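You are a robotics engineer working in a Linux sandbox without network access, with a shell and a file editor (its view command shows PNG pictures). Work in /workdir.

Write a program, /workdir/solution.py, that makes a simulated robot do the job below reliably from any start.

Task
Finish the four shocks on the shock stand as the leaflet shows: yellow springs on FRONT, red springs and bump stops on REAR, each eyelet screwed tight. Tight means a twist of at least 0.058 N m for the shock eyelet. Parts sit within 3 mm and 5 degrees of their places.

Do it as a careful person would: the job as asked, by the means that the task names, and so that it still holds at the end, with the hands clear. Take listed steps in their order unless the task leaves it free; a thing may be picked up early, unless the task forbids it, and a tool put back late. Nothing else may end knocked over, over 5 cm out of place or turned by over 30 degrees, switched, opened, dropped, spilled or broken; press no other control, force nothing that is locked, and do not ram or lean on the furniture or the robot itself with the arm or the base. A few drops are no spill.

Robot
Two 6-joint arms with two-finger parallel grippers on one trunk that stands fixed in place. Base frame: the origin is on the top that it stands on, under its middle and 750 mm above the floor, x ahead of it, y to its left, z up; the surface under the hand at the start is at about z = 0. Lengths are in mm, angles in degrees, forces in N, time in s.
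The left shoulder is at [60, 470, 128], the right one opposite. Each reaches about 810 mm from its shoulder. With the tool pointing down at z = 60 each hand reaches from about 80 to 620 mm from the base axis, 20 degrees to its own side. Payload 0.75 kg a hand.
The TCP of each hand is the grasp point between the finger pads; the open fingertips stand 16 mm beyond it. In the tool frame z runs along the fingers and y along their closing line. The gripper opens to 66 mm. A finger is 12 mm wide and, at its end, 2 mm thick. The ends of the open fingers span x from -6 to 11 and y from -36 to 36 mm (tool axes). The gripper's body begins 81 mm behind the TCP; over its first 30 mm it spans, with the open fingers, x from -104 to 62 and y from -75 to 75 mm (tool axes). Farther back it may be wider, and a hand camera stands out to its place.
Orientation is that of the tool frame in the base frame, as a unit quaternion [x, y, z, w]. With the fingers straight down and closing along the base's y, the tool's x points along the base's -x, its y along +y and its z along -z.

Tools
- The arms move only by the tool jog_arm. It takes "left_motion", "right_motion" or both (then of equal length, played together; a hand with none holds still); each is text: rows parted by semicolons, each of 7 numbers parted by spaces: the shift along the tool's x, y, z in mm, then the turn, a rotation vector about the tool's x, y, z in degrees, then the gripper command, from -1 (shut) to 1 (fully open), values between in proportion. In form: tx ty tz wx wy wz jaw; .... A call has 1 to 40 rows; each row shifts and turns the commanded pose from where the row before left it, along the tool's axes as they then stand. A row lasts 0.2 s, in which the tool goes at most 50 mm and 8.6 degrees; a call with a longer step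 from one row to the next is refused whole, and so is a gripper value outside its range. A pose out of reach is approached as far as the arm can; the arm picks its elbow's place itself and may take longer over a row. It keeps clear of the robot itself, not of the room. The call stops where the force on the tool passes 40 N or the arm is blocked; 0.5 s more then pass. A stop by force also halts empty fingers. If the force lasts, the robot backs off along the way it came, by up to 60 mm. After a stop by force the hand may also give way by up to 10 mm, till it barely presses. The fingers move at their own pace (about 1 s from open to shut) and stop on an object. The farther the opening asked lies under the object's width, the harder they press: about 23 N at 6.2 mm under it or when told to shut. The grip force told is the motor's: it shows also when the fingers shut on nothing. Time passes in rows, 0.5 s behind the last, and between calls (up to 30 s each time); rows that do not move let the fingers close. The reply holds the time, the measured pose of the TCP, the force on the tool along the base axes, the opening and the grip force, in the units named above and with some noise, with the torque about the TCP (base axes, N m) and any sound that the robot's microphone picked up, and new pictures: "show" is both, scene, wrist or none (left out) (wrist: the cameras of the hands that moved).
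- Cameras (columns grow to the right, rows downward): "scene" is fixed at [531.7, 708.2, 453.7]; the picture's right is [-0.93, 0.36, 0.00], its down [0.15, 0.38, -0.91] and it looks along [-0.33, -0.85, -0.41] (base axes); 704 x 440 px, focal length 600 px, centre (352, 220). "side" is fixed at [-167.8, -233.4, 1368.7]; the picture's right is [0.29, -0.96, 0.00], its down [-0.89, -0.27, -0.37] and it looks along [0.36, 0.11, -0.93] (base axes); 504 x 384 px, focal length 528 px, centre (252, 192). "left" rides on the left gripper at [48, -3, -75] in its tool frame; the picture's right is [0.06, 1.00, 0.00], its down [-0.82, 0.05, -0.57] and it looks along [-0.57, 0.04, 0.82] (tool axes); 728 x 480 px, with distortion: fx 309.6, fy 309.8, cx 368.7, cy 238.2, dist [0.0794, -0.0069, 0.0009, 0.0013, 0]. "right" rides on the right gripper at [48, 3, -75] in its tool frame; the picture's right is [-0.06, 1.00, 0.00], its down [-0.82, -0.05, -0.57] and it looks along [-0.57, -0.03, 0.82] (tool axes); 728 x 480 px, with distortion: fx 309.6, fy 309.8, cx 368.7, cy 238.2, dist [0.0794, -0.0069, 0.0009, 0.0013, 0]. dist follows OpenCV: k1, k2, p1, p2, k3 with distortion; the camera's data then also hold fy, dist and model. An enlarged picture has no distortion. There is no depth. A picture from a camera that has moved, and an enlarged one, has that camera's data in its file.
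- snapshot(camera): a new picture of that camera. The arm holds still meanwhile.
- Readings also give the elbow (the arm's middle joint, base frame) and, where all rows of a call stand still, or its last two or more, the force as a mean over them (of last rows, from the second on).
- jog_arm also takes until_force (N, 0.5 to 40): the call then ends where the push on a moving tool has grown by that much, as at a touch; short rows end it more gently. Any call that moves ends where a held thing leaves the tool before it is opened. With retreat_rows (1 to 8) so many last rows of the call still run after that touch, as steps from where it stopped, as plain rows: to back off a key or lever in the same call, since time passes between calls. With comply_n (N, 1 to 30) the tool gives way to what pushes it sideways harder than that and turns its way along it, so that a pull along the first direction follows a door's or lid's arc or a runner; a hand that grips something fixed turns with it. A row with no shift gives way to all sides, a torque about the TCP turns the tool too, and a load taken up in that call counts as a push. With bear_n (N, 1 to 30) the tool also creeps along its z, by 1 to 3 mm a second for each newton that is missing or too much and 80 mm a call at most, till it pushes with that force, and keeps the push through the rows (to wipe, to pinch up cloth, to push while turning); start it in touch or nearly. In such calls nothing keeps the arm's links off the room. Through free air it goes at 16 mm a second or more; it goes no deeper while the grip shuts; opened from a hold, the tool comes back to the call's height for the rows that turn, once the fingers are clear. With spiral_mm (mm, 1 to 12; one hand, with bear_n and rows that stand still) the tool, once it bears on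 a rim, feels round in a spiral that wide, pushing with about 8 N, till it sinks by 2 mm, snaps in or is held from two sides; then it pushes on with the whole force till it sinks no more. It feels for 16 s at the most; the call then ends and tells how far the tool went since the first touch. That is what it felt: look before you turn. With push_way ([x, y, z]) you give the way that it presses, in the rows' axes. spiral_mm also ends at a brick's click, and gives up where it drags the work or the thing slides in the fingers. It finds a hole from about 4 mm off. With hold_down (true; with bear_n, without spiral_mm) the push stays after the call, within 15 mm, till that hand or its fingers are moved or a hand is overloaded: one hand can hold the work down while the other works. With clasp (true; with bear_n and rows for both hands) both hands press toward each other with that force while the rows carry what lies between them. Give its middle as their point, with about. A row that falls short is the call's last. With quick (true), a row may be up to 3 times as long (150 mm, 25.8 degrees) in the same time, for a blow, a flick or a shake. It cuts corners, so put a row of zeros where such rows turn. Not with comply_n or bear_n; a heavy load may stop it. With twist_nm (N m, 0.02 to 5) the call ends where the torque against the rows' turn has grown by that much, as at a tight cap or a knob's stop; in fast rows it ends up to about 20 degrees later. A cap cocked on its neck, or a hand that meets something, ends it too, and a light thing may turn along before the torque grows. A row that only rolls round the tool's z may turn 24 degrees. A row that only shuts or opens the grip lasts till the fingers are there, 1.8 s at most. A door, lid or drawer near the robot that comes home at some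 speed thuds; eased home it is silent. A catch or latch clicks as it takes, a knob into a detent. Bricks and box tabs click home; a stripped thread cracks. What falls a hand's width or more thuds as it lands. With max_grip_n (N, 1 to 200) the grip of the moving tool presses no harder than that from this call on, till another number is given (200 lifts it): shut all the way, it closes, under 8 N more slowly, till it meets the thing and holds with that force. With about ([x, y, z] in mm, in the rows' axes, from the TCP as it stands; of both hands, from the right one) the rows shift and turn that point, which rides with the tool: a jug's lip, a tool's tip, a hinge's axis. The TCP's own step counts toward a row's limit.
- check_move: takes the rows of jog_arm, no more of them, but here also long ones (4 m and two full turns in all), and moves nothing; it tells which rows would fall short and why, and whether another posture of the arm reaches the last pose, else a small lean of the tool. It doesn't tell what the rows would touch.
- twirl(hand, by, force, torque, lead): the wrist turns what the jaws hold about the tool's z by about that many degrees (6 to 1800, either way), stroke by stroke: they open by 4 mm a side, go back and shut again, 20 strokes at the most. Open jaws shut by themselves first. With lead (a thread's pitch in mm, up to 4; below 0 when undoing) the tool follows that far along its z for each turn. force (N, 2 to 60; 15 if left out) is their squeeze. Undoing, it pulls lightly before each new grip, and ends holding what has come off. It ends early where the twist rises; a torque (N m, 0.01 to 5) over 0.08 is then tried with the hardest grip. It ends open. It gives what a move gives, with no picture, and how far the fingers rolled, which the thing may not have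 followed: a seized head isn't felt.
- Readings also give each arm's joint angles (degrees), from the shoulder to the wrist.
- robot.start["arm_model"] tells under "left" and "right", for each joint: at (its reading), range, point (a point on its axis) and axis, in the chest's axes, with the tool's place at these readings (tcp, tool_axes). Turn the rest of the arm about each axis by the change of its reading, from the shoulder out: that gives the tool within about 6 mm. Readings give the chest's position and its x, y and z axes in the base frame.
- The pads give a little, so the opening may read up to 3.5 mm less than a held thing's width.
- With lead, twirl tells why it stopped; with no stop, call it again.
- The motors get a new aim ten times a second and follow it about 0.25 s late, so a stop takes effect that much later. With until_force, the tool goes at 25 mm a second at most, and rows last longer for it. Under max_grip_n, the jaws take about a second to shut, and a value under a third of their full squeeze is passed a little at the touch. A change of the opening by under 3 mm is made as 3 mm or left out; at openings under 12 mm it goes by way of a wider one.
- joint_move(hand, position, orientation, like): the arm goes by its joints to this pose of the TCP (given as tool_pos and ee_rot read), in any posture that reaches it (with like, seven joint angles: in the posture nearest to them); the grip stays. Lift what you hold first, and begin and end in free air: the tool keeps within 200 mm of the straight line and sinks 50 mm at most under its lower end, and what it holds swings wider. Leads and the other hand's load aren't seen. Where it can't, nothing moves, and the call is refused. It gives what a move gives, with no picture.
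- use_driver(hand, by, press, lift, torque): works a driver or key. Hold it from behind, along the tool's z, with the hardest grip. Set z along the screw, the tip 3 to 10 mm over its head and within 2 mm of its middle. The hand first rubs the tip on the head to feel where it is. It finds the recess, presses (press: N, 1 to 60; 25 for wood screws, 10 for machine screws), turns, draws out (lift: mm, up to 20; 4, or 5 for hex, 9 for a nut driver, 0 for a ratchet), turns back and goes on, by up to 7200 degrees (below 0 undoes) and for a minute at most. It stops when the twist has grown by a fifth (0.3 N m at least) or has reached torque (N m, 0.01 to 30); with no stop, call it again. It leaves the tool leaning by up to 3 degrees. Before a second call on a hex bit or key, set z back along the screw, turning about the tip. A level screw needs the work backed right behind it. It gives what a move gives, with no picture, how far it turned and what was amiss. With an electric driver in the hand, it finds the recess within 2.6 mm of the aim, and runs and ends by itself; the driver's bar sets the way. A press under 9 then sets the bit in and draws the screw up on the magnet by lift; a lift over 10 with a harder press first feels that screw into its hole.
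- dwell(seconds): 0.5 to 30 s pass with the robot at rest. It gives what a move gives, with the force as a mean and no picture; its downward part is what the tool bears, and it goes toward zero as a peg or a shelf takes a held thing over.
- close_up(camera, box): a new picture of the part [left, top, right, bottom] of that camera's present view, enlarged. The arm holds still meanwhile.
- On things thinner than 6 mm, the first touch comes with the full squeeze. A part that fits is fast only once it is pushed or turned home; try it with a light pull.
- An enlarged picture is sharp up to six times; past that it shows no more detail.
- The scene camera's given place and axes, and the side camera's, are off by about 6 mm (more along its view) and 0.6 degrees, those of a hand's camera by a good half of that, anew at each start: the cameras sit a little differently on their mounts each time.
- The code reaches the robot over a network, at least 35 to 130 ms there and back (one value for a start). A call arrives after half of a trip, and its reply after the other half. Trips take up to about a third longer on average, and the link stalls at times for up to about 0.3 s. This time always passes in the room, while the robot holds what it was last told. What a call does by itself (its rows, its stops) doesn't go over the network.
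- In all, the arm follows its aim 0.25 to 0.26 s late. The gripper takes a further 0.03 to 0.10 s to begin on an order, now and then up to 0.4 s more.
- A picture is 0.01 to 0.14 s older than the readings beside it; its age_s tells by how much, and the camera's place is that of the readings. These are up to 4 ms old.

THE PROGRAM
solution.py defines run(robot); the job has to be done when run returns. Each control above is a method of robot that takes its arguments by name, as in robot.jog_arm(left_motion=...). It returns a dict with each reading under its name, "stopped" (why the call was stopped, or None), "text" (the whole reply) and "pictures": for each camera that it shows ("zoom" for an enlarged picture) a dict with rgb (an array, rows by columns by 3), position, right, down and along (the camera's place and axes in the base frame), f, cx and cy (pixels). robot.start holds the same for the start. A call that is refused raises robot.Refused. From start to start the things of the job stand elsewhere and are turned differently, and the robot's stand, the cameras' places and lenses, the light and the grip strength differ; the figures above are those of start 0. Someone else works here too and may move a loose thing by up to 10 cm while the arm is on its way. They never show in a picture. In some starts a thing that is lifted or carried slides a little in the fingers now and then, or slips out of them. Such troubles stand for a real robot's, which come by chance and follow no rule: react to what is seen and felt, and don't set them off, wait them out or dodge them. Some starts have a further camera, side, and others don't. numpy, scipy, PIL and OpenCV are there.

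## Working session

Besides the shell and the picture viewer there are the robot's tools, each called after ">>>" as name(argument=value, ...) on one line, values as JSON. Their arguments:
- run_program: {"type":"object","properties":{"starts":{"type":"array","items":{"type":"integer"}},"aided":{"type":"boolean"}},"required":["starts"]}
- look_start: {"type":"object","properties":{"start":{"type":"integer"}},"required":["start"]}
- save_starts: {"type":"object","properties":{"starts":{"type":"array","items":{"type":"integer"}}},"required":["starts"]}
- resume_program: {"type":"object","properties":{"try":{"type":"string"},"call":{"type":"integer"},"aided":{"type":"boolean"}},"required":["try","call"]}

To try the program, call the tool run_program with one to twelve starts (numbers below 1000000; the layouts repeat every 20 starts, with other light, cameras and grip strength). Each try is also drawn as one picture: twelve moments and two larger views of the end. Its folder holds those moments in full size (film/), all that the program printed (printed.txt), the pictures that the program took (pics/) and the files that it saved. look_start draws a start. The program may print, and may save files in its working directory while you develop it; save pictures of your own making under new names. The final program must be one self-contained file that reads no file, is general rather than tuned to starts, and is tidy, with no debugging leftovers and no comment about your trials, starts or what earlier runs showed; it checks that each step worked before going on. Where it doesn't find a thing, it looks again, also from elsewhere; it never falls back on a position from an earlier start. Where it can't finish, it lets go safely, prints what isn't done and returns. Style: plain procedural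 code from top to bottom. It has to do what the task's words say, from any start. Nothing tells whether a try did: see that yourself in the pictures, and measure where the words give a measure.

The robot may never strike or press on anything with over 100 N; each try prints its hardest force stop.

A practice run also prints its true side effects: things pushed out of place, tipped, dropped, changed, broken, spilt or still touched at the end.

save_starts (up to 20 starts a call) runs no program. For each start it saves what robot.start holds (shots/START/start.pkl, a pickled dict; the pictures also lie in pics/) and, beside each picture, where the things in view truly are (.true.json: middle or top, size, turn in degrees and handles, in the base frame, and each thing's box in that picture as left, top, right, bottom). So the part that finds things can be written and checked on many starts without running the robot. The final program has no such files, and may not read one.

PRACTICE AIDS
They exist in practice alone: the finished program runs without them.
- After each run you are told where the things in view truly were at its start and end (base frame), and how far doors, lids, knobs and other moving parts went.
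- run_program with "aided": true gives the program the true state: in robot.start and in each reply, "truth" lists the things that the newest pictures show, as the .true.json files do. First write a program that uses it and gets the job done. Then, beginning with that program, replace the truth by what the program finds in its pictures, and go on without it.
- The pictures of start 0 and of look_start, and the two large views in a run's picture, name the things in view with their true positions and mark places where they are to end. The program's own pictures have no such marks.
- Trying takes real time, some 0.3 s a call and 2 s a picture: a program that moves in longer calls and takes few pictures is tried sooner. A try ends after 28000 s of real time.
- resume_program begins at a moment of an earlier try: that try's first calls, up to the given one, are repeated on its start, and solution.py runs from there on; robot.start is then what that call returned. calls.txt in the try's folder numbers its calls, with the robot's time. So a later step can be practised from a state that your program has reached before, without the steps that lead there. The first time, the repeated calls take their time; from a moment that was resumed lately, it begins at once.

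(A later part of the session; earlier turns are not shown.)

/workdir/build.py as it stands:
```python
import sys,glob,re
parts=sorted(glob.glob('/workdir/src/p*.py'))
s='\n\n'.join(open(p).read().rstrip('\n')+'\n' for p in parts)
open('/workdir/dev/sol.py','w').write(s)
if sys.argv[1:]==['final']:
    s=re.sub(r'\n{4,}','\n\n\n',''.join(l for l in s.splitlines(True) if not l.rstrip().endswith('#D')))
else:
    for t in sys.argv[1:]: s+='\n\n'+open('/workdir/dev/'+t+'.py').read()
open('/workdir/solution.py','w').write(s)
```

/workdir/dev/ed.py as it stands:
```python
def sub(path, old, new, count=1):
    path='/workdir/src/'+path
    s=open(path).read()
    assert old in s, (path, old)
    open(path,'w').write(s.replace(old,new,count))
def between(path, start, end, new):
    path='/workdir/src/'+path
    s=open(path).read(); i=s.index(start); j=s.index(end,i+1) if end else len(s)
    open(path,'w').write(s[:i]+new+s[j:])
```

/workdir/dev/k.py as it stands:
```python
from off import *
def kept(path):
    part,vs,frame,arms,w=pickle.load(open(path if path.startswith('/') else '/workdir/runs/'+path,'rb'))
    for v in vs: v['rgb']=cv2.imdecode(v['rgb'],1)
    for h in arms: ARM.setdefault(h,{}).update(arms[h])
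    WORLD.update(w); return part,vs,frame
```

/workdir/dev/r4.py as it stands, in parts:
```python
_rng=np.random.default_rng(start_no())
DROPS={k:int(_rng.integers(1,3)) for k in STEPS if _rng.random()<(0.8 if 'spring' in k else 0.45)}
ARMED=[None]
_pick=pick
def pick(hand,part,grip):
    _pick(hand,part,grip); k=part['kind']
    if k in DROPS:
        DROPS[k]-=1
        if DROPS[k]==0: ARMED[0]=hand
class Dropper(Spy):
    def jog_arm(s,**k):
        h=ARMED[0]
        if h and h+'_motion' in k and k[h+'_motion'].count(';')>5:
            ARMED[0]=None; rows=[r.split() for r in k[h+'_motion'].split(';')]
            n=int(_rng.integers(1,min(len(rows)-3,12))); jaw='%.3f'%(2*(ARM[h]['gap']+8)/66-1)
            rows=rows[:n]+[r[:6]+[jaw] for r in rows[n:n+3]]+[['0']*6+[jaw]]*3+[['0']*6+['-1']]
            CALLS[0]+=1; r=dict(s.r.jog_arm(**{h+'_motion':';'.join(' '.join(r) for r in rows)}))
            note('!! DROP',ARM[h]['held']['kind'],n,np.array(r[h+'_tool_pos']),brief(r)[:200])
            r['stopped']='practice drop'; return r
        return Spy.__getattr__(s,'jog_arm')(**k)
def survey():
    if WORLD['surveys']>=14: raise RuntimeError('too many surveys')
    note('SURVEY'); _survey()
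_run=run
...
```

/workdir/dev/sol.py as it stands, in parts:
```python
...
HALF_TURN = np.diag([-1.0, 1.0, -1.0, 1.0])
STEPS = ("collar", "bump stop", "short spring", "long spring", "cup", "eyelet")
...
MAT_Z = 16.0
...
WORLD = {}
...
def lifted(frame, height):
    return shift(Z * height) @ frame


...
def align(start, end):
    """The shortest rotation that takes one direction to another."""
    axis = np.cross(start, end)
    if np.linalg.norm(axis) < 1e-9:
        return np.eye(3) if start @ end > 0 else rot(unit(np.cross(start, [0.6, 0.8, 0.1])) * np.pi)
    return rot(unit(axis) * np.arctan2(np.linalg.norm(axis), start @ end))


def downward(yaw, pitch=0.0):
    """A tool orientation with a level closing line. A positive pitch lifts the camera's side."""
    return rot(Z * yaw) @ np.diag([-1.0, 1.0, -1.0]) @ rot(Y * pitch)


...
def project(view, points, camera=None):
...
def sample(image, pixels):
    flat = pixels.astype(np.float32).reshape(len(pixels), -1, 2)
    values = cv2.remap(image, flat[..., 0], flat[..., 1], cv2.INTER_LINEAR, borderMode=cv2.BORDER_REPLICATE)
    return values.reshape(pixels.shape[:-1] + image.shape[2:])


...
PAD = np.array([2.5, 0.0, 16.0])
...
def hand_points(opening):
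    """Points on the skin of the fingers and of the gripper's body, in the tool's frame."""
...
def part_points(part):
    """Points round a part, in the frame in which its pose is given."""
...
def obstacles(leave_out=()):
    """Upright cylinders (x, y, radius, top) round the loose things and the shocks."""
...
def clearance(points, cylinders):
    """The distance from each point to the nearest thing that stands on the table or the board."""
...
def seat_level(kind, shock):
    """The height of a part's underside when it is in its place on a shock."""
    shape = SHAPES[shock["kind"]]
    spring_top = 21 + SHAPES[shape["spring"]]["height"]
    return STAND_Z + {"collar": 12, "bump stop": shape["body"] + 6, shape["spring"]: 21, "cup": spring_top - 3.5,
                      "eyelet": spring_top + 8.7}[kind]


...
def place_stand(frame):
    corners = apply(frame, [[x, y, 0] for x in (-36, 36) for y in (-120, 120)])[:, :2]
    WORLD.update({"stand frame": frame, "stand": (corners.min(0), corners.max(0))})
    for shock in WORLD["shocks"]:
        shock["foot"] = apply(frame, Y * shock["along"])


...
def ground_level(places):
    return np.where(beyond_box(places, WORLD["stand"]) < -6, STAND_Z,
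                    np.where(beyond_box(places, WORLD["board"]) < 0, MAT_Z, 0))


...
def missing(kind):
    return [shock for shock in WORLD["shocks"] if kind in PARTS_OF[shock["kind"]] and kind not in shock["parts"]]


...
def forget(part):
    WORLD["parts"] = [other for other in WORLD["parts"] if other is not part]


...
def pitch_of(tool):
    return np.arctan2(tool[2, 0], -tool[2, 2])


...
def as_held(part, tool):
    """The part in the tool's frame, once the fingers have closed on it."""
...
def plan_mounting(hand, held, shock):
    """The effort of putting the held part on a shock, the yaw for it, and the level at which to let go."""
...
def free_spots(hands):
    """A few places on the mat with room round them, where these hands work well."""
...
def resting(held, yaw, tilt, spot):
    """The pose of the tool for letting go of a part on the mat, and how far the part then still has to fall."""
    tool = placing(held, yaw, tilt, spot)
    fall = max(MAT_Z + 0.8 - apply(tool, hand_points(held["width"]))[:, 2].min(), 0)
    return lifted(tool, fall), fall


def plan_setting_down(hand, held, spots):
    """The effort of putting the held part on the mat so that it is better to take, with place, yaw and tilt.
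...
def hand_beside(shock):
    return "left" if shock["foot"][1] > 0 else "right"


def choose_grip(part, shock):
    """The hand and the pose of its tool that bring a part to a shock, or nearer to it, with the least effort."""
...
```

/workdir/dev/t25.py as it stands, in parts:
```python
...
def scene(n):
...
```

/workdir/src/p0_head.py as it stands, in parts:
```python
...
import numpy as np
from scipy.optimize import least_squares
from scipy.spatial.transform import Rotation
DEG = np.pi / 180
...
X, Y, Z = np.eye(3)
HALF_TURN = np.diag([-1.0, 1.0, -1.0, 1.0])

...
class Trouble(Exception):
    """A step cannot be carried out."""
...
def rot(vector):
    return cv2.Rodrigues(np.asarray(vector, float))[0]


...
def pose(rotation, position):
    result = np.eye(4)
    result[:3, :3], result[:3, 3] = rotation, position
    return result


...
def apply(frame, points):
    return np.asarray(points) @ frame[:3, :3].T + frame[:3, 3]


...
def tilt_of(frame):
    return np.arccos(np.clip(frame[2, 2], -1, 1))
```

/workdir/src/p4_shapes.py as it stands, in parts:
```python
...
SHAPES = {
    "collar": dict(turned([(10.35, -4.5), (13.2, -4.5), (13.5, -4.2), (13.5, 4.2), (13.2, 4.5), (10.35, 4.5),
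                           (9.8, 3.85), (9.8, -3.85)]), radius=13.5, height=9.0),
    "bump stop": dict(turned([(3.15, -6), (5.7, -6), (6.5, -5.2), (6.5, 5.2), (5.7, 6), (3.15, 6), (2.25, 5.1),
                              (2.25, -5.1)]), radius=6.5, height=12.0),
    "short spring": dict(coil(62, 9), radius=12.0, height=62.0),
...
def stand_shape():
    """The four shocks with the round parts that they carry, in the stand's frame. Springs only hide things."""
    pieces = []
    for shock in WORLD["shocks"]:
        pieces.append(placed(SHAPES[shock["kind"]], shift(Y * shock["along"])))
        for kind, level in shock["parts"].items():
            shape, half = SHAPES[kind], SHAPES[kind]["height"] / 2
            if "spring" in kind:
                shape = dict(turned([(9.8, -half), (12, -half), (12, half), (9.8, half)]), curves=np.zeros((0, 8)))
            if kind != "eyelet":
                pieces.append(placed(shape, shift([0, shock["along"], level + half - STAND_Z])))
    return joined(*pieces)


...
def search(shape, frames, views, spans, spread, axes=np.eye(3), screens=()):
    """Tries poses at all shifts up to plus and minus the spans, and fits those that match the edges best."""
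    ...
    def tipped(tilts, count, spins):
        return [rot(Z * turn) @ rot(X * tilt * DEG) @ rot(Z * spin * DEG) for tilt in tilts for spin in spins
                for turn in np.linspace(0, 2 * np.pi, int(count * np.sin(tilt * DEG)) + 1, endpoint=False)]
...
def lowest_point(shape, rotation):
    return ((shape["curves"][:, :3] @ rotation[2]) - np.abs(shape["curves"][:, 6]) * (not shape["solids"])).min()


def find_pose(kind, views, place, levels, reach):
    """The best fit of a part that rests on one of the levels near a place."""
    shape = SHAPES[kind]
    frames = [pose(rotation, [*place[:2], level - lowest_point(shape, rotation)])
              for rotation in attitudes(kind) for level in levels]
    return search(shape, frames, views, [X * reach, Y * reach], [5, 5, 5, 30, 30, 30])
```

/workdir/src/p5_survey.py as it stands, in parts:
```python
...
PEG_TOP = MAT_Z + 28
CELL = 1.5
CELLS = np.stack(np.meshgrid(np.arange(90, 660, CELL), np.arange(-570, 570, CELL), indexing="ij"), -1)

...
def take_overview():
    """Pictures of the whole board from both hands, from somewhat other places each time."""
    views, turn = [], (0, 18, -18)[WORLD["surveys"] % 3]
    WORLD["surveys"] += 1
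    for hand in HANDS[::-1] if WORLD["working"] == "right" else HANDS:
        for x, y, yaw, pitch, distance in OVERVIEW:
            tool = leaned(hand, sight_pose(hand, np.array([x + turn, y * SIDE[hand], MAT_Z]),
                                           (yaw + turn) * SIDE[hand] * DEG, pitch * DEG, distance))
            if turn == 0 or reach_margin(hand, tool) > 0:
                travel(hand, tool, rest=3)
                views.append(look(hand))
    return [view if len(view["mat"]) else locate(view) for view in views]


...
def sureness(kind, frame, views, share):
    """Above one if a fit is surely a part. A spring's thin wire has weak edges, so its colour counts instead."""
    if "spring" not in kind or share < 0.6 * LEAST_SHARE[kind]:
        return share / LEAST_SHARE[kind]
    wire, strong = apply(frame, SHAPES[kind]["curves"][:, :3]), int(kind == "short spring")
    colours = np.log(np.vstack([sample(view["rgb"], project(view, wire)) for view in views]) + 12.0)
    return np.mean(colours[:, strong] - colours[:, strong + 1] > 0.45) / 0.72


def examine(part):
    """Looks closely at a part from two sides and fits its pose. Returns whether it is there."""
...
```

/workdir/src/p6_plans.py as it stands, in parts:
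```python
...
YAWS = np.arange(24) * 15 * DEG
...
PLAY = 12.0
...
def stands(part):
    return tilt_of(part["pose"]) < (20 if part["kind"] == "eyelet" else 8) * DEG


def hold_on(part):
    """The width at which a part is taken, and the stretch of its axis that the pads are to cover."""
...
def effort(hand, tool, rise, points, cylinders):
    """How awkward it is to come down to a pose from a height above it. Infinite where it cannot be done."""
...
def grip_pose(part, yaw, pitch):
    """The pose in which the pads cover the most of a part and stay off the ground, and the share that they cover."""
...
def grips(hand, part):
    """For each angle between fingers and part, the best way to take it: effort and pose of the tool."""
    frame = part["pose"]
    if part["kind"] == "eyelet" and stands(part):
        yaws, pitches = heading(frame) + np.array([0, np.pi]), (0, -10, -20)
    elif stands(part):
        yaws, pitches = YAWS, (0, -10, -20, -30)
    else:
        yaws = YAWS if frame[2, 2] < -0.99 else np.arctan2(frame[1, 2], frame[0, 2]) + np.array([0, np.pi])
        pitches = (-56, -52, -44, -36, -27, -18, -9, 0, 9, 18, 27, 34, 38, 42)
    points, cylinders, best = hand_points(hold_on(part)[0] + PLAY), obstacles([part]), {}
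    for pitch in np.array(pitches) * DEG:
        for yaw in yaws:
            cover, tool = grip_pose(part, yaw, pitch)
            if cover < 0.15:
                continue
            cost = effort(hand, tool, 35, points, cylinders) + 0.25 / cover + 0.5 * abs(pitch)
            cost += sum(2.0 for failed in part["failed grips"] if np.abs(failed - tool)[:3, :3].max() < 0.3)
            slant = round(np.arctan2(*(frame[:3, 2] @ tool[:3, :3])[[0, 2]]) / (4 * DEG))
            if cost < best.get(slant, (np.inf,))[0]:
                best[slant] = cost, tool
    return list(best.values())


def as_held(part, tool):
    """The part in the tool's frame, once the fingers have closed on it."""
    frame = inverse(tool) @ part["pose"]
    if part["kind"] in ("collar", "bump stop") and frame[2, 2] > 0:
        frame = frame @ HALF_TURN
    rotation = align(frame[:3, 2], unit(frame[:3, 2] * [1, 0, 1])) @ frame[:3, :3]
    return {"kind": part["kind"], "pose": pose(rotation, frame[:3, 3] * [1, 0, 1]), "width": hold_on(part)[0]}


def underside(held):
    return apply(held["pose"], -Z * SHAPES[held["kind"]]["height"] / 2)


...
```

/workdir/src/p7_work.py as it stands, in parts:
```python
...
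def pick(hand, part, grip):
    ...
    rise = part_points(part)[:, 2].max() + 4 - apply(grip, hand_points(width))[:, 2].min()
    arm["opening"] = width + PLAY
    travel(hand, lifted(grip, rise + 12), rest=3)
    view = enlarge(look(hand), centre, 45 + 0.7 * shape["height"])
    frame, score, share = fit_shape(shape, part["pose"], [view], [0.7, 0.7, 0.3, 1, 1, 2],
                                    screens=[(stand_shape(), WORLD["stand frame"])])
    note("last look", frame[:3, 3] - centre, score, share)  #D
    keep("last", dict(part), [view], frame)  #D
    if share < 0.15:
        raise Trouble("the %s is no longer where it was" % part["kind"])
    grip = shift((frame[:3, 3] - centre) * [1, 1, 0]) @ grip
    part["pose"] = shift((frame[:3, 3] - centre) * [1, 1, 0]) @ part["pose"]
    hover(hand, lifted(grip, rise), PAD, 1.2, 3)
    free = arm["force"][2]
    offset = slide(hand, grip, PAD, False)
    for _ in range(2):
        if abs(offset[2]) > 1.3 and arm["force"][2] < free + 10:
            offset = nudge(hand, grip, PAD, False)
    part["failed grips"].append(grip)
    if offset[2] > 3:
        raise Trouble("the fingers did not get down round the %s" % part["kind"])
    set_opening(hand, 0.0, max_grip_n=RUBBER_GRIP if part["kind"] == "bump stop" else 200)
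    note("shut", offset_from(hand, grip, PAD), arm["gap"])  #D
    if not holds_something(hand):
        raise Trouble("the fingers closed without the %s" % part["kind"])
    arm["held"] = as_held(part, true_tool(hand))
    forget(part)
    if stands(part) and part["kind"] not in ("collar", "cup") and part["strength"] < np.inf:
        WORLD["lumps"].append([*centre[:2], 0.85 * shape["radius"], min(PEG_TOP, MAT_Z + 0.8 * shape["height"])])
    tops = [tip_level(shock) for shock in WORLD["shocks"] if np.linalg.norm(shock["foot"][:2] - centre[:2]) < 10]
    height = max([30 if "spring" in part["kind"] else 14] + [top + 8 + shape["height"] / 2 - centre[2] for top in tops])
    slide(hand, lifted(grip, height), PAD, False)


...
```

View /workdir/v/a.png

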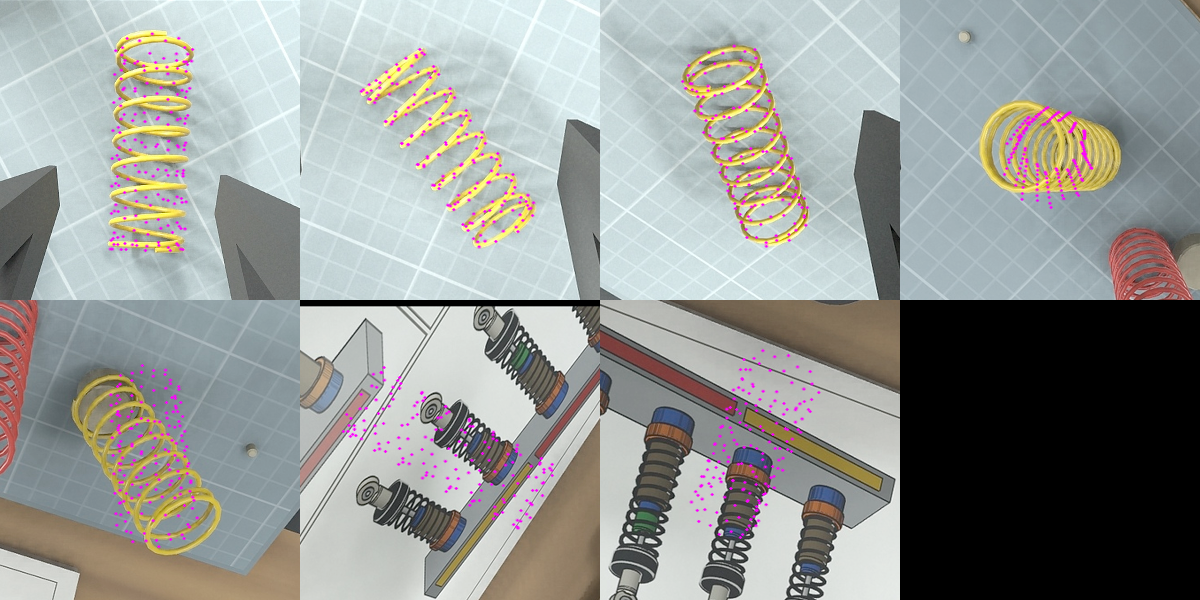

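```bash
cd /workdir; cat > /tmp/e2.py <<'EOF'
import sys; sys.path.insert(0,'/workdir/dev')
from ed import *
sub('p0_head.py','HALF_TURN = np.diag([-1.0, 1.0, -1.0, 1.0])','HALF_TURN = np.diag([1.0, -1.0, -1.0, 1.0])')
sub('p0_head.py','from scipy.optimize','from scipy.ndimage import map_coordinates\nfrom scipy.optimize')
sub('p4_shapes.py','''    if "spring" in kind:
        return tipped([0], 1, range(0, 360, 30)) + tipped([90], 40, range(0, 360, 120))
''','')
between('p4_shapes.py','def find_pose(',None,'''def wire_colour(kind, rgb):
    """Where pixels have the yellow of a short spring or the red of a long one."""
    red, green, blue = np.moveaxis(np.log(rgb + 12.0), -1, 0)
    bright, other = (green - blue, red - green) if kind == "short spring" else (red - green, green - blue)
    return (bright > 0.45) & (other < 0.4)


def spring_poses(kind, views, place):
    """Poses, of any attitude and near a place, in which a spring lies within the patches of its colour."""
    wire, fields, fits = SHAPES[kind]["curves"][::2, :3], [], []
    for view in views:
        scale = view["f"] / np.linalg.norm(view["camera"][:3, 3] - place)
        disc = cv2.getStructuringElement(cv2.MORPH_ELLIPSE, (int(4 * scale) * 2 + 1,) * 2)
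        patches = cv2.morphologyEx(np.uint8(wire_colour(kind, view["rgb"])), cv2.MORPH_CLOSE, disc)
        fields.append(np.minimum(cv2.distanceTransform(1 - patches, cv2.DIST_L2, 3) / scale, 99).T)

    def moved(start, change):
        return pose(start @ rot([*change[3:] / 30, 0]), place + change[:3])

    def misfit(change, start):
        points = apply(moved(start, change), wire)
        return np.concatenate([0.01 * change] + [map_coordinates(field, project(view, points).T, float, 1, "nearest")
                                                 for view, field in zip(views, fields)])

    for tilt, turn in [(0, 0), *product([45], range(0, 360, 60)), *product([90], range(0, 180, 30))]:
        start = rot(Z * turn * DEG) @ rot(X * tilt * DEG)
        fit = least_squares(misfit, np.zeros(5), loss="soft_l1", max_nfev=40, args=(start,))
        fits.append((fit.cost, moved(start, fit.x)))
    fits.sort(key=lambda fit: fit[0])
    return [frame @ pose(rot(Z * spin * DEG), [0, 0, 0]) for _, frame in fits[:3] for spin in range(0, 360, 30)]


def find_pose(kind, views, place, levels, reach):
    """The best fit of a part near a place. Solid parts are taken to rest on one of the levels."""
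    shape = SHAPES[kind]
    if "spring" in kind:
        return search(shape, spring_poses(kind, views, place), views, np.eye(3) * reach / 5, [5, 5, 5, 10, 10, 10])
    frames = [pose(rotation, [*place[:2], level - lowest_point(shape, rotation)])
              for rotation in attitudes(kind) for level in levels]
    return search(shape, frames, views, [X * reach, Y * reach], [5, 5, 5, 30, 30, 30])
''')
sub('p5_survey.py','''    wire, strong = apply(frame, SHAPES[kind]["curves"][:, :3]), int(kind == "short spring")
    colours = np.log(np.vstack([sample(view["rgb"], project(view, wire)) for view in views]) + 12.0)
    return np.mean(colours[:, strong] - colours[:, strong + 1] > 0.45) / 0.72
''','''    wire = apply(frame, SHAPES[kind]["curves"][:, :3])
    return np.mean([wire_colour(kind, sample(view["rgb"], project(view, wire))) for view in views]) / 0.72
''')
sub('p7_work.py','''    if share < 0.15:
        raise Trouble("the %s is no longer''','''    part["failed grips"].append(grip)
    if share < 0.15:
        raise Trouble("the %s is no longer''')
sub('p7_work.py','''    part["failed grips"].append(grip)
    if offset[2] > 3:''','''    if offset[2] > 3:''')
EOF
python3 /tmp/e2.py; python3 build.py hooks r4; cat > dev/t42.py <<'EOF'
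from k import *
import time
for f in sorted(sum([glob.glob('/workdir/runs/%s*/kept/*examine.pkl'%a) for a in sys.argv[1:]],[])):
    part,vs,frame=kept(f); kind=part['kind']
    if 'spring' not in kind: continue
    t=time.time()
    for reach in (8,20):
        fr,sc,sh=find_pose(kind,vs,part['pose'][:3,3],None,reach); su=sureness(kind,fr,vs,sh)
        if su>1.3: break
    print(f[14:25],f[-16:-12],kind[:2],reach,'%.2f %.2f'%(sh,su),np.round(fr[:3,3]).astype(int),np.round(fr[:3,3]-frame[:3,3],1),'%.0f'%(tilt_of(fr)/DEG),'%.1fs'%(time.time()-t))
EOF
python3 dev/t42.py 031 032 | cut -c5-
```

```text
start45 0273 sh 8 0.29 1.35 [ 430 -230   47] [ 0.00  0.10 -0.50] 0 0.5s
start45 0316 sh 8 0.28 1.38 [ 442  168   48] [ 0.00  0.00  1.10] 0 0.5s
start45 0354 lo 8 0.27 1.35 [ 430 -288   54] [ 0.10 -0.20  0.40] 0 0.5s
start45 0392 lo 8 0.26 1.35 [ 430   90   54] [-0.00 -0.10  0.70] 0 0.5s
start55 0268 sh 8 0.28 1.33 [ 430 -130   48] [-0.10  0.00  1.00] 0 0.4s
start55 0307 sh 20 0.27 1.29 [ 430  248   47] [-0.10 -0.10 -0.00] 0 0.9s
start55 0344 lo 8 0.26 1.31 [ 430 -188   55] [-0.00 -0.00  1.00] 0 0.5s
start55 0386 lo 8 0.27 1.34 [ 430  190   54] [ 0.00  0.00 -0.10] 0 0.5s
start44 0283 sh 8 0.28 1.32 [ 430 -140   48] [-0.20  0.10  0.40] 0 0.4s
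start44 0321 sh 8 0.23 1.36 [ 439  258   47] [ 0.20  0.20  0.30] 0 0.5s
start44 0356 lo 8 0.27 1.32 [ 430 -198   55] [-0.00  0.00 -0.00] 0 0.5s
start44 0398 lo 8 0.17 1.34 [ 430  180   53] [ 0.00  0.00  0.40] 0 0.5s
start44 0444 lo 20 0.17 1.30 [ 430  180   53] [-0.50 -0.20 -2.40] 0 1.0s
start44 0450 lo 20 0.05 0.25 [ 541  147   24] [ 19.70  18.50  12.10] 111 1.0s
start44 0458 lo 20 0.15 0.87 [350 -64  86] [-0.30  0.30 14.80] 4 0.9s
start44 0466 lo 8 0.19 1.35 [ 430  180   54] [-0.90 -2.00  0.40] 0 0.5s
start44 0472 lo 20 0.07 0.35 [337 -45 -15] [-11.40 -38.10 -87.50] 35 1.0s
start44 0478 lo 20 0.54 0.00 [ 484  197  230] [   1.80  156.10  219.80] 42 0.8s
start44 0484 lo 20 0.20 1.10 [348 -67  94] [-0.50  1.70 20.80] 6 0.9s
start44 0492 lo 20 0.05 0.28 [ 479 -220   49] [  1.60 -17.50  37.70] 1 0.6s
start44 0536 lo 8 0.19 1.35 [ 430  180   54] [-0.00  0.00 -0.00] 0 0.5s
start46 0337 sh 8 0.25 1.38 [ 413 -203   47] [ 0.10  0.10 -0.70] 0 0.5s
start46 0377 sh 8 0.30 1.34 [ 430  188   47] [-0.10 -0.10  0.20] 0 0.4s
start46 0416 lo 8 0.26 1.35 [ 430 -248   54] [ 0.00 -0.10 -0.10] 0 0.5s
start46 0453 lo 20 0.27 1.28 [ 430  130   53] [-0.40 -0.30 -1.30] 0 1.0s
start53 0257 sh 8 0.22 1.33 [ 440 -130   48] [-0.20  0.10  0.90] 0 0.5s
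start53 0293 sh 8 0.29 1.33 [ 440  248   48] [ 0.00  0.10  0.80] 0 0.4s
start53 0330 lo 8 0.20 1.34 [ 440 -188   54] [ 0.30 -0.10  1.20] 0 0.5s
start53 0366 lo 8 0.25 1.35 [ 440  190   54] [ 0.10 -0.10 -0.30] 0 0.5s
start58 0282 sh 8 0.23 1.34 [ 430 -140   46] [ 0.00  0.00 -0.70] 0 0.5s
start58 0322 sh 8 0.30 1.37 [ 443  257   47] [ 0.00  0.10 -0.00] 0 0.5s
start58 0361 lo 8 0.20 1.34 [ 430 -198   54] [ 0.00  0.10 -0.50] 0 0.5s
start58 0404 lo 8 0.26 1.33 [ 430  180   56] [ 0.00  0.00  2.00] 0 0.5s
```

```bash
cd /workdir; cat > /tmp/e3.py <<'EOF'
import sys; sys.path.insert(0,'/workdir/dev')
from ed import *
between('p4_shapes.py','    for tilt, turn in [(0, 0)','def find_pose(','''    for tilt, turn in [(0, 0), *product([45], range(0, 360, 60)), *product([90], range(0, 180, 30))]:
        start = rot(Z * turn * DEG) @ rot(X * tilt * DEG)
        fit = least_squares(misfit, np.zeros(5), bounds=(-45, 45), loss="soft_l1", max_nfev=40, args=(start,))
        frame = moved(start, fit.x)
        gap = min(frame[2, 3] + lowest_point(SHAPES[kind], frame[:3, :3]) - levels, key=abs)
        fits.append((fit.cost, lifted(frame, -gap) if abs(gap) < 3.5 else frame))
    fits.sort(key=lambda fit: fit[0])
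    return [frame @ pose(rot(Z * spin * DEG), [0, 0, 0]) for _, frame in fits[:3] for spin in range(0, 360, 30)]


''')
sub('p4_shapes.py','def spring_poses(kind, views, place):','def spring_poses(kind, views, place, levels):')
sub('p4_shapes.py','''        return search(shape, spring_poses(kind, views, place), views, np.eye(3) * reach / 5, [5, 5, 5, 10, 10, 10])''',
'''        frames = spring_poses(kind, views, place, levels)
        return search(shape, frames, views, [X * reach / 5, Y * reach / 5], [3, 3, 1, 5, 5, 20])''')
EOF
python3 /tmp/e3.py; python3 build.py hooks r4; sed -i "s/part\['pose'\]\[:3,3\],None,reach/part['pose'][:3,3],np.array([0,16.]),reach/" dev/t42.py;  python3 dev/t42.py 031 032 | cut -c5- | awk '{print $(NF-2),$6,$5}' | tr '\n' ';'; echo; python3 dev/t42.py 033 | cut -c5- | awk '$6>0.8' | head -50
```

```text
-0.30] 1.36 0.28;0.40] 1.38 0.26;-0.00] 1.35 0.30;0.10] 1.34 0.25;-0.20] 1.32 0.27;-0.00] 1.30 0.28;-0.30] 1.35 0.26;-0.10] 1.35 0.26;-0.50] 1.34 0.29;-0.40] 1.36 0.20;-1.60] 1.29 0.26;0.80] 1.29 0.16;-1.30] 1.28 0.16;11.90] 0.25 0.05;11.40] 1.00 0.22;0.00] 1.34 0.19;-45.10] 0.28 0.05;88.70] 0.10 0.02;20.00] 1.07 0.19;42.40] 0.25 0.05;-0.20] 1.34 0.18;-0.00] 1.38 0.26;0.10] 1.35 0.30;-0.00] 1.34 0.27;0.10] 1.34 0.27;-0.10] 1.34 0.24;-0.20] 1.29 0.28;0.80] 1.30 0.18;-0.30] 1.35 0.25;0.10] 1.35 0.22;-0.10] 1.37 0.30;-0.50] 1.34 0.20;0.10] 1.34 0.26;
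start49 0401 sh 8 0.26 1.33 [ 440 -140   47] [-0.20  0.00 -0.30] 0 0.5s
start49 0437 sh 8 0.27 1.37 [ 457  251   47] [-0.10 -0.20 -0.70] 0 0.4s
start49 0504 sh 8 0.37 1.38 [ 481  286   28] [-0.00 -0.00  0.00] 90 0.5s
start49 0535 sh 8 0.37 1.36 [ 316  212   28] [ 0.20  0.30  0.10] 90 0.4s
start49 0544 sh 8 0.34 1.38 [ 315  212   28] [-0.20 -0.20  0.00] 90 0.5s
start49 0554 sh 8 0.32 1.30 [ 315  212   27] [-0.00  0.40 -0.80] 89 0.5s
start49 0564 sh 8 0.32 1.35 [ 315  212   27] [-0.30 -0.10 -0.70] 89 0.5s
start49 0574 sh 8 0.35 1.38 [ 316  212   28] [ 0.00  0.10  0.20] 90 0.4s
start49 0584 sh 8 0.36 1.38 [ 315  212   27] [-0.00  0.00 -0.20] 90 0.5s
start49 0594 sh 8 0.34 1.38 [ 316  212   28] [ 0.00  0.10  0.10] 90 0.5s
start49 0604 sh 8 0.33 1.38 [ 316  212   28] [ 0.10  0.20  0.20] 90 0.5s
start49 0614 sh 8 0.32 1.36 [ 315  212   27] [-0.30 -0.10 -0.60] 89 0.5s
start52 0258 sh 8 0.23 1.35 [ 430 -230   47] [-0.20  0.30 -0.10] 0 0.5s
start52 0295 sh 8 0.29 1.33 [ 430  148   47] [-0.40 -0.10  0.10] 1 0.5s
start52 0351 sh 8 0.31 1.34 [ 428  159   49] [ 2.30 -2.70  2.10] 23 0.5s
start52 0363 sh 20 0.15 0.84 [349 -41  80] [-0.50  1.30 15.00] 20 0.9s
start52 0377 sh 20 0.20 1.21 [350 -42  86] [-0.90 -1.40 21.30] 2 0.9s
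start52 0439 sh 8 0.31 1.31 [ 428  159   49] [ 0.50  0.60  1.10] 23 0.5s
start52 0463 sh 20 0.21 1.05 [ 430  160   48] [  1.50   6.90  18.30] 20 0.9s
start52 0515 sh 8 0.32 1.32 [ 428  159   49] [ 3.70 -4.90  3.50] 23 0.5s
start52 0521 sh 20 0.29 1.27 [ 428  159   48] [-0.80  9.40  0.50] 23 0.9s
start52 0545 sh 20 0.28 1.14 [350 -41  84] [-0.00 -0.10 20.10] 0 0.9s
start52 0587 sh 20 0.31 1.26 [ 428  159   48] [-2.50  5.90  2.50] 23 0.9s
start52 0593 sh 8 0.32 1.33 [ 428  159   51] [ -0.80 -12.10   4.50] 23 0.5s
start52 0613 sh 20 0.25 1.19 [350 -42  84] [  0.20   0.10  18.60] 0 0.9s
start52 0679 sh 8 0.33 1.30 [ 428  159   48] [-10.30  -6.80  21.20] 23 0.5s
start52 0756 sh 8 0.30 1.32 [ 428  159   49] [ 1.30  1.80  3.00] 23 0.5s
start52 0790 sh 8 0.32 1.39 [ 428  160   51] [-2.80 -5.80  4.10] 23 0.5s
start52 0832 sh 20 0.33 1.29 [ 428  159   49] [-2.10  5.70  3.50] 23 0.9s
start52 0844 sh 8 0.27 1.32 [ 428  159   48] [-0.60 -7.00  0.40] 23 0.5s
start52 0858 sh 20 0.24 1.18 [350 -42  83] [-0.20  0.10 18.40] 0 1.0s
start52 0914 sh 20 0.28 1.26 [ 428  159   49] [ -1.50 -10.30   2.00] 23 0.9s
start52 0942 sh 20 0.33 1.30 [ 428  158   48] [ 1.30  9.10  0.30] 23 0.9s
start52 0988 sh 8 0.29 1.36 [ 428  160   50] [ 4.30 -4.70  4.20] 23 0.4s
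start52 1064 sh 8 0.29 1.31 [ 428  159   49] [ 1.30  8.30  0.60] 23 0.5s
start52 1096 sh 20 0.12 0.92 [347 -40  73] [-2.90  2.60  9.80] 11 0.9s
start52 1154 sh 20 0.25 1.23 [350 -42  86] [ 0.90 -0.50 19.30] 0 0.9s
start52 1220 sh 20 0.29 1.24 [ 428  158   48] [ 1.90 -3.20  1.50] 23 0.9s
start52 1238 sh 20 0.24 1.14 [349 -42  86] [-21.40  -4.20  58.60] 3 0.9s
start52 1298 sh 8 0.28 1.36 [ 428  159   49] [ -3.30 -10.50   2.50] 23 0.4s
start52 1318 sh 20 0.26 1.26 [350 -42  85] [-0.20  0.10 22.70] 0 1.0s
```

```bash
cd /workdir; grep -h -B2 -A1 "left the tool" runs/0[23]*/log.txt | grep -v TROUBLE | sed -E 's/ +/ /g' | cut -c1-120 | head -20; cat > /tmp/e4.py <<'EOF'
import sys; sys.path.insert(0,'/workdir/dev')
from ed import *
between('p6_plans.py','    points, cylinders, best = hand_points(hold_on(part)[0] + PLAY)','    return list(best.values())','''    points, cylinders, best = hand_points(hold_on(part)[0] + PLAY), obstacles([part]), {}
    ends = [frame, frame @ HALF_TURN] if "spring" in part["kind"] and frame[2, 2] < 0.3 else [frame]
    for end, pitch, yaw in product(ends, np.array(pitches) * DEG, yaws):
        cover, tool = grip_pose(dict(part, pose=end), yaw, pitch)
        if cover < 0.15:
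            continue
        cost = effort(hand, tool, 35, points, cylinders) + 0.25 / cover + 0.5 * abs(pitch)
        cost += sum(2.0 for failed in part["failed grips"] if np.abs(failed - tool)[:3, :3].max() < 0.3)
        slant = round(np.arctan2(*(end[:3, 2] @ tool[:3, :3])[[0, 2]]) / (4 * DEG))
        if cost < best.get(slant, (np.inf,))[0]:
            best[slant] = cost, tool
''')
sub('p6_plans.py','''    if part["kind"] in ("collar", "bump stop") and frame[2, 2] > 0:
        frame = frame @ HALF_TURN
''','''    upward = PAD - frame[:3, 3] if "spring" in part["kind"] else -Z
    if part["kind"] not in ("cup", "eyelet") and frame[:3, 2] @ upward < 0:
        frame = frame @ HALF_TURN
''')
sub('p6_plans.py','''        yaws = YAWS if frame[2, 2] < -0.99 else np.arctan2(frame[1, 2], frame[0, 2]) + np.array([0, np.pi])
''','''        askew = np.abs(downward(0.0)[:, 1] @ np.array([rot(-Z * yaw) for yaw in YAWS]) @ frame[:3, 2])
        yaws = np.r_[np.arctan2(frame[1, 2], frame[0, 2]) + np.array([0, np.pi]), YAWS[askew < np.sin(9 * DEG)]]
''')
sub('p7_work.py','''    if stands(part) and part["kind"] not in ("collar", "cup") and part["strength"] < np.inf:
        WORLD["lumps"].append([*centre[:2], 0.85 * shape["radius"], min(PEG_TOP, MAT_Z + 0.8 * shape["height"])])
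''','''    if tilt_of(part["pose"]) < 45 * DEG and part["kind"] not in ("collar", "cup") and part["strength"] < np.inf:
        peg = [*underside(part)[:2], 0.85 * shape["radius"], min(PEG_TOP, MAT_Z + 0.8 * shape["height"])]
        WORLD["lumps"].append(peg)
''')
sub('p6_plans.py','''def underside(held):
    return apply(held["pose"], -Z * SHAPES[held["kind"]]["height"] / 2)''','''def underside(part):
    return apply(part["pose"], -Z * SHAPES[part["kind"]]["height"] / 2)''')
sub('p5_survey.py','''    views, turn = [], (0, 18, -18)[WORLD["surveys"] % 3]
''','''    if WORLD["surveys"] >= MOST_SURVEYS:
        raise Trouble("further looking round is of no use")
    views, turn = [], (0, 18, -18)[WORLD["surveys"] % 3]
''')
sub('p5_survey.py','CELL = 1.5\n','MOST_SURVEYS = 24\nCELL = 1.5\n')
EOF
python3 /tmp/e4.py; sed -n '/^def grips/,/^def as_held/p' src/p6_plans.py
```

```text
 524 854 nudge [ 0.43 0.78 -1.06] [ 0.00 -1.96 -0.82 1.35 2.17 -2.40] [ 0.02 -0.00 0.10 0.19 -0.28 -0.28] [-0.90 0.10 -2
 524 855 set down [ 240.00 135.00 16.00] 240.00 0.00 -51.70 1.59
 525 861 !! jog_arm stopped in row 40 (left hand): the held thing left the tool; the commanded pose is now the measured 
 534 872 examine cup [ 260.21 281.40 22.10] [ 260.92 280.92 22.10] 1.01 89.26 0.53
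--
 699 1144 sink [ 4.93 5.63 2.21] 5 [-2.30 -4.80 -2.20] 26.10
 700 1145 sink [ 5.95 6.47 1.45] 5 [-5.40 -8.30 -3.10] 26.10
 702 1156 !! jog_arm stopped in row 10 (right hand): the held thing left the tool; the commanded pose is now the measure
 709 1168 stand [-0.18 -0.68 -0.03] [ 0.01 0.01 0.08] 98.21 0.32
--
 647 1086 nudge [-0.29 1.62 -0.45] [ 0.00 -1.41 -0.79 -0.12 2.32 0.00] [ 0.07 -0.15 0.32 0.03 -0.07 0.13] [ 0.10 -1.00 -
 647 1087 mount cup 28.00 300.00 4.00 1.37 44.75
 648 1088 !! jog_arm stopped in row 6 (left hand): the held thing left the tool; the commanded pose is now the measured 
 657 1097 examine cup [ 420.22 359.68 6.10] [ 419.01 361.18 5.95] 0.29 58.93 0.42
def grips(hand, part):
    """For each angle between fingers and part, the best way to take it: effort and pose of the tool."""
    frame = part["pose"]
    if part["kind"] == "eyelet" and stands(part):
        yaws, pitches = heading(frame) + np.array([0, np.pi]), (0, -10, -20)
    elif stands(part):
        yaws, pitches = YAWS, (0, -10, -20, -30)
    else:
        askew = np.abs(downward(0.0)[:, 1] @ np.array([rot(-Z * yaw) for yaw in YAWS]) @ frame[:3, 2])
        yaws = np.r_[np.arctan2(frame[1, 2], frame[0, 2]) + np.array([0, np.pi]), YAWS[askew < np.sin(9 * DEG)]]
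        pitches = (-56, -52, -44, -36, -27, -18, -9, 0, 9, 18, 27, 34, 38, 42)
    points, cylinders, best = hand_points(hold_on(part)[0] + PLAY), obstacles([part]), {}
    ends = [frame, frame @ HALF_TURN] if "spring" in part["kind"] and frame[2, 2] < 0.3 else [frame]
    for end, pitch, yaw in product(ends, np.array(pitches) * DEG, yaws):
        cover, tool = grip_pose(dict(part, pose=end), yaw, pitch)
        if cover < 0.15:
            continue
        cost = effort(hand, tool, 35, points, cylinders) + 0.25 / cover + 0.5 * abs(pitch)
        cost += sum(2.0 for failed in part["failed grips"] if np.abs(failed - tool)[:3, :3].max() < 0.3)
        slant = round(np.arctan2(*(end[:3, 2] @ tool[:3, :3])[[0, 2]]) / (4 * DEG))
        if cost < best.get(slant, (np.inf,))[0]:
            best[slant] = cost, tool
    return list(best.values())


def as_held(part, tool):
```

```bash
cd /workdir; cat > /tmp/e5.py <<'EOF'
import sys; sys.path.insert(0,'/workdir/dev')
from ed import *
between('p6_plans.py','        askew = np.abs(downward','        pitches = (-56','''        yaws = YAWS if abs(frame[2, 2]) > 0.97 else np.arctan2(frame[1, 2], frame[0, 2]) + np.array([0, np.pi])
''')
EOF
python3 /tmp/e5.py; python3 - <<'EOF'
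s=open('/workdir/dev/r4.py').read()
s=s.replace("(0.8 if 'spring' in k else 0.45)","(0.9 if 'spring' in k or k=='eyelet' else 0.6)")
s=s.replace("n=int(_rng.integers(1,min(len(rows)-3,12)))","n=int(_rng.integers(1,len(rows)-3 if _rng.random()<0.65 else min(len(rows)-3,7)))")
s=s.replace("""    if WORLD['surveys']>=14: raise RuntimeError('too many surveys')
""","""    IDLE[0]+=1
    if IDLE[0]>3: raise RuntimeError('too many surveys')
""").replace("ARMED=[None]","ARMED=[None]; IDLE=[0]").replace("k=part['kind']\n","k=part['kind']; IDLE[0]=0\n")
open('/workdir/dev/r4.py','w').write(s)
EOF
python3 build.py hooks r4; cat dev/t25.py | head -40
```

```text
from off import *
cv2.setNumThreads(1)
import os
def scene(n):
    V,off=load(RUNS[n]+'/survey2.pkl'); b,M,T,c=pickle.load(open('/workdir/v/m%d.pkl'%n,'rb'))
    if os.path.exists('/workdir/v/parts%d.pkl'%n): parts=pickle.load(open('/workdir/v/parts%d.pkl'%n,'rb'))
    else:
        odd=[(p,vs) for p,vs in close(n) if p['kind']!='shock']; parts=[]
        for p in WORLD['parts']:
            f=p['pose']; t=p['truth']
            if t['tilt']!=0 or p['kind']=='eyelet':
                m=[vs for q,vs in odd if np.allclose(q['pose'],f)]
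                if m and len(m[0])==2:
                    for v in m[0]:
                        if v['cx']%1==0 or 1: pass
                    f=find_pose(p['kind'],m[0],f[:3,3],levels_at(f[:3,3]),5)[0]
                    if p['kind'] not in('cup','eyelet') and f[2,2]<0: f=f@HALF_TURN
                else: f=f@pose(rot(Z*np.random.rand()*3),[0,0,0])
            parts.append({'kind':p['kind'],'pose':f,'strength':1})
        for d in (-276,276):
            for x in (0,-80):
                if sum(p['kind']=='eyelet' for p in parts)<4 and not any(p['kind']=='eyelet' and np.linalg.norm(p['pose'][:2,3]-c-[x,d])<30 for p in parts): parts.append({'kind':'eyelet','pose':pose(rot(Z*np.random.rand()*3),[*c+[x,d],30.2]),'strength':1})
        pickle.dump(parts,open('/workdir/v/parts%d.pkl'%n,'wb'))
    WORLD.update(board=(b[0]+1.3,b[1]-1.3),parts=parts,lumps=[[*c+[80,d],10,PEG_TOP] for d in(-218,-160,160,218) if min(np.linalg.norm(p['pose'][:2,3]-c-[80,d]) for p in parts)>10],working=None,shocks=[{"kind": "REAR" if a < 0 else "FRONT", "along": a, "parts": {}} for a in SHOCK_PLACES])
    WORLD.update(pegs=[p['pose'][:2,3] for p in parts if p['kind'] not in('cup','collar')],leaflet=(c[0]+175,c[1]-230,c[1]+230))
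    for p in parts: p['failed grips']=[]
    place_stand(shift([*c,STAND_Z]))
if __name__=='__main__':
  for n in map(int,sys.argv[1:]):
    scene(n); out=[]; t0=time.time()
    for kind in STEPS:
        for shock in sorted(missing(kind),key=lambda s:s['foot'][1]):
            ps=[p for p in WORLD['parts'] if p['kind']==kind]
            if not ps: shock['parts'][kind]=seat_level(kind,shock); continue
            part=min(ps,key=lambda p:p['pose'][1,3]); txt=''; tl=tilt_of(part['pose'])/DEG
            for i in range(4):
                try: hand,grip=choose_grip(part,shock)
                except Trouble as e: txt+=' FAIL %s'%part['pose'][:3,3].round(); forget(part); break
                WORLD['working']=hand; held=as_held(part,grip); forget(part); cost,yaw,rel=plan_mounting(hand,held,shock); txt+=' %s%d'%(hand[0],round(pitch_of(grip)/DEG))
                if yaw is not None: txt+='>M%.1f/%d'%(cost,rel-seat_level(kind,shock)); break
```

```bash
cd /workdir; sed -n 40,60p dev/t25.py; cat > dev/t43.py <<'EOF'
from t25 import *
rng=np.random.default_rng(int(sys.argv[1])); kinds=sys.argv[3:]
for trial in range(int(sys.argv[2])):
    n=int(rng.integers(20,40)); scene(n); kind=kinds[trial%len(kinds)].replace('_',' '); sh=SHAPES[kind]
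    for k in STEPS[:STEPS.index(kind)]:
        for s in missing(k): s['parts'][k]=seat_level(k,s)
        for p in [p for p in WORLD['parts'] if p['kind']==k]:
            forget(p)
            if 'spring' in k: WORLD['lumps'].append([*p['pose'][:2,3],10,PEG_TOP])
    shock=missing(kind)[rng.integers(len(missing(kind)))]; c=WORLD['stand frame'][:2,3]
    while True:
        xy=c+[rng.uniform(-150,150),rng.uniform(-330,330)]
        R=rot(Z*rng.uniform(0,6.3))@rot(X*(97 if kind=='eyelet' else 90 if 'spring' in kind or kind=='bump stop' else 180*rng.integers(2))*DEG)
        if kind=='collar': R=np.eye(3)
        part={'kind':kind,'pose':pose(R,[*xy,ground_level(xy)-lowest_point(sh,R)]),'failed grips':[],'strength':1}
        pts=part_points(part)
        if clearance(pts,obstacles()).min()>0.5 and len(set(ground_level(pts[:,:2])))==1: break
    room=clearance(pts,obstacles()).min(); WORLD['parts'].append(part); txt=''; t0=time.time()
    for i in range(5):
        try: hand,grip=choose_grip(part,shock)
        except Trouble as e: txt+=' FAIL'; break
        WORLD['working']=hand; held=as_held(part,grip); forget(part); cost,yaw,rel=plan_mounting(hand,held,shock); txt+=' %s%d'%(hand[0],round(pitch_of(grip)/DEG))
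        if yaw is not None: txt+='>M'; break
        cost,spot,yaw,tilt=plan_setting_down(hand,held,free_spots((hand,hand_beside(shock))))
        if spot is None: txt+=' NOSPOT'; break
        part={'kind':kind,'pose':resting(held,yaw,tilt,spot)[0]@held['pose'],'failed grips':[],'strength':1}
        if abs(tilt)<1: part['pose'][:3,:3]=align(part['pose'][:3,2],Z)@part['pose'][:3,:3]
        part['pose'][2,3]=MAT_Z-lowest_point(sh,part['pose'][:3,:3])
        WORLD['parts'].append(part); txt+='>D%d'%round(tilt/DEG)
    print(n,kind,xy.round().astype(int),'dy %d room %.0f'%(xy[1]-c[1],room),txt,'%.0fs'%(time.time()-t0),flush=True)
EOF
(timeout 500 python3 dev/t43.py 1 24 short_spring long_spring > /tmp/a1.txt 2>&1 &) ; timeout 500 python3 dev/t43.py 2 32 eyelet cup bump_stop eyelet > /tmp/a2.txt 2>&1; sleep 20; cat /tmp/a1.txt /tmp/a2.txt
```

```text
                if yaw is not None: txt+='>M%.1f/%d'%(cost,rel-seat_level(kind,shock)); break
                cost,spot,yaw,tilt_=plan_setting_down(hand,held,free_spots((hand,hand_beside(shock)))); T=placing(held,yaw,tilt_,spot)
                txt+='>S%.1f(%d,%d t%d p%d)'%(cost,*spot[:2],round(tilt_/DEG),round(pitch_of(T)/DEG)); f=T@held['pose']
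                if abs(tilt_)<1: f[:3,:3]=align(f[:3,2],Z)@f[:3,:3]; f[2,3]=MAT_Z+SHAPES[kind]['height']/2
                part={'kind':kind,'pose':f,'strength':np.inf,'failed grips':[]}; WORLD['parts'].append(part)
            shock['parts'][kind]=seat_level(kind,shock); out+=['%s%s%s'%(kind[:3],'[%d]'%tl if tl>5 else '',txt)] if tl>5 or 'S' in txt or 'FAIL' in txt or cost>2.6 else []
    print(n,'%.0fs'%(time.time()-t0),'; '.join(out))
29 short spring [ 436   55] dy 25 room 7  l0>D86 l34>D0 l0>M 14s
29 long spring [ 331 -166] dy -195 room 30  r34>D0 r-20>M 11s
20 short spring [284 -90] dy -9 room 15  FAIL 0s
34 long spring [ 392  263] dy 232 room 2  l0>D-86 l34>D0 l-20>M 13s
36 short spring [ 442   26] dy 6 room 30  l-52>D0 l0>M 11s
39 long spring [ 458  169] dy 248 room 1  l-44>D-4 r-20>M 6s
32 short spring [ 392  131] dy 201 room 4  FAIL 0s
37 long spring [ 264  239] dy 218 room 13  l9>D-86 r-52>D0 r-10>M 21s
35 short spring [249 -62] dy -82 room 30  l0>D-86 l34>D0 l0>M 18s
20 long spring [ 254 -148] dy -68 room 30  r34>D0 r0>M 12s
32 short spring [ 314   79] dy 148 room 1  l34>D0 l-30>M 4s
23 long spring [ 376  244] dy 224 room 6  l34>D0 l-30>M 9s
31 short spring [ 294   81] dy 50 room 3  FAIL 0s
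37 long spring [ 475  145] dy 125 room 21  l42>D0 l-20>M 7s
31 short spring [ 347 -160] dy -189 room 30  r0>D-86 l-52>D0 l0>M 23s
38 long spring [ 436 -115] dy -135 room 2  r0>D86 r-44>D0 r-20>M 12s
35 short spring [427 -73] dy -92 room 10  r-44>D-4 l0>M 7s
32 long spring [ 309  102] dy 172 room 14  l34>D0 r-20>M 12s
22 short spring [267 -39] dy 40 room 18  r34>D0 r0>M 8s
33 long spring [ 382  268] dy 238 room 3  l-9>D86 l34>D0 l-20>M 15s
21 short spring [ 286  217] dy 186 room 30  l34>D0 l0>M 8s
30 long spring [ 353 -205] dy -234 room 22  r34>D0 r-10>M 10s
39 short spring [258 -56] dy 24 room 30  r-9>D-86 r-52>D0 r0>M 19s
39 long spring [ 380 -238] dy -158 room 2  r34>D0 r0>M 4s
36 eyelet [ 280  227] dy 207 room 30  l0>D92 r38>D0 r-20>M 12s
26 cup [ 256 -132] dy -101 room 30  r-52>D-90 r38>D0 r-10>M 10s
37 bump stop [ 295  300] dy 279 room 11  FAIL 0s
35 eyelet [ 232 -241] dy -261 room 18  r34>D8 l0>M 6s
33 eyelet [ 404  260] dy 230 room 4  l-18>D-97 l38>D4 l-10>M 8s
37 cup [ 331  279] dy 258 room 5  l-10>M 1s
36 bump stop [398 -86] dy -106 room 14  r-18>D-86 r34>D0 r0>M 13s
29 eyelet [440 -31] dy -61 room 28  r0>D97 r38>D4 r0>M 9s
24 eyelet [ 254   89] dy 68 room 30  l-18>D97 l38>D4 l-10>M 11s
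23 cup [ 450 -244] dy -264 room 28  r0>M 1s
30 bump stop [ 425   79] dy 49 room 30  l0>D-90 r34>D0 r0>M 14s
23 eyelet [ 478  208] dy 187 room 30  l34>D8 l-10>M 8s
20 eyelet [ 244 -271] dy -191 room 30  r34>D8 r-10>M 3s
35 cup [ 384 -122] dy -141 room 9  r-20>M 1s
39 bump stop [263 -38] dy 41 room 30  r0>D90 r38>D0 r0>M 17s
21 eyelet [ 255    1] dy -28 room 30  l0>D97 l38>D4 l-10>M 11s
21 eyelet [ 460  224] dy 193 room 13  l34>D8 l-10>M 5s
38 cup [ 384 -253] dy -273 room 14  r42>D90 l38>D0 l0>M 13s
21 bump stop [ 447   61] dy 30 room 30  l0>D-90 l38>D0 l-10>M 14s
29 eyelet [ 297 -230] dy -260 room 2  r9>D-97 r38>D4 l-10>M 18s
20 eyelet [ 401 -275] dy -194 room 12  r9>D-97 r38>D4 l-10>M 19s
23 cup [ 445 -232] dy -252 room 15  r-10>M 1s
38 bump stop [ 226    0] dy -19 room 19  r27>D8 r-10>M 8s
24 eyelet [ 408  278] dy 258 room 11  l0>D97 l38>D4 l-10>M 12s
32 eyelet [ 280 -229] dy -158 room 30  r-18>D92 l38>D0 l-10>M 11s
23 cup [ 421  272] dy 252 room 12  l38>D90 r38>D0 r-10>M 13s
25 bump stop [ 220  147] dy 217 room 30  l27>D8 r0>M 14s
35 eyelet [ 281  162] dy 141 room 23  l0>D-97 l-56>D-8 r-10>M 18s
32 eyelet [285 -78] dy -8 room 14  r-27>D-97 r38>D4 r0>M 8s
37 cup [ 254  217] dy 197 room 30  l-30>M 1s
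38 bump stop [ 468  321] dy 301 room 30  l-9>D-90 r34>D4 r0>M 16s
25 eyelet [ 489  252] dy 321 room 30  FAIL 1s
```

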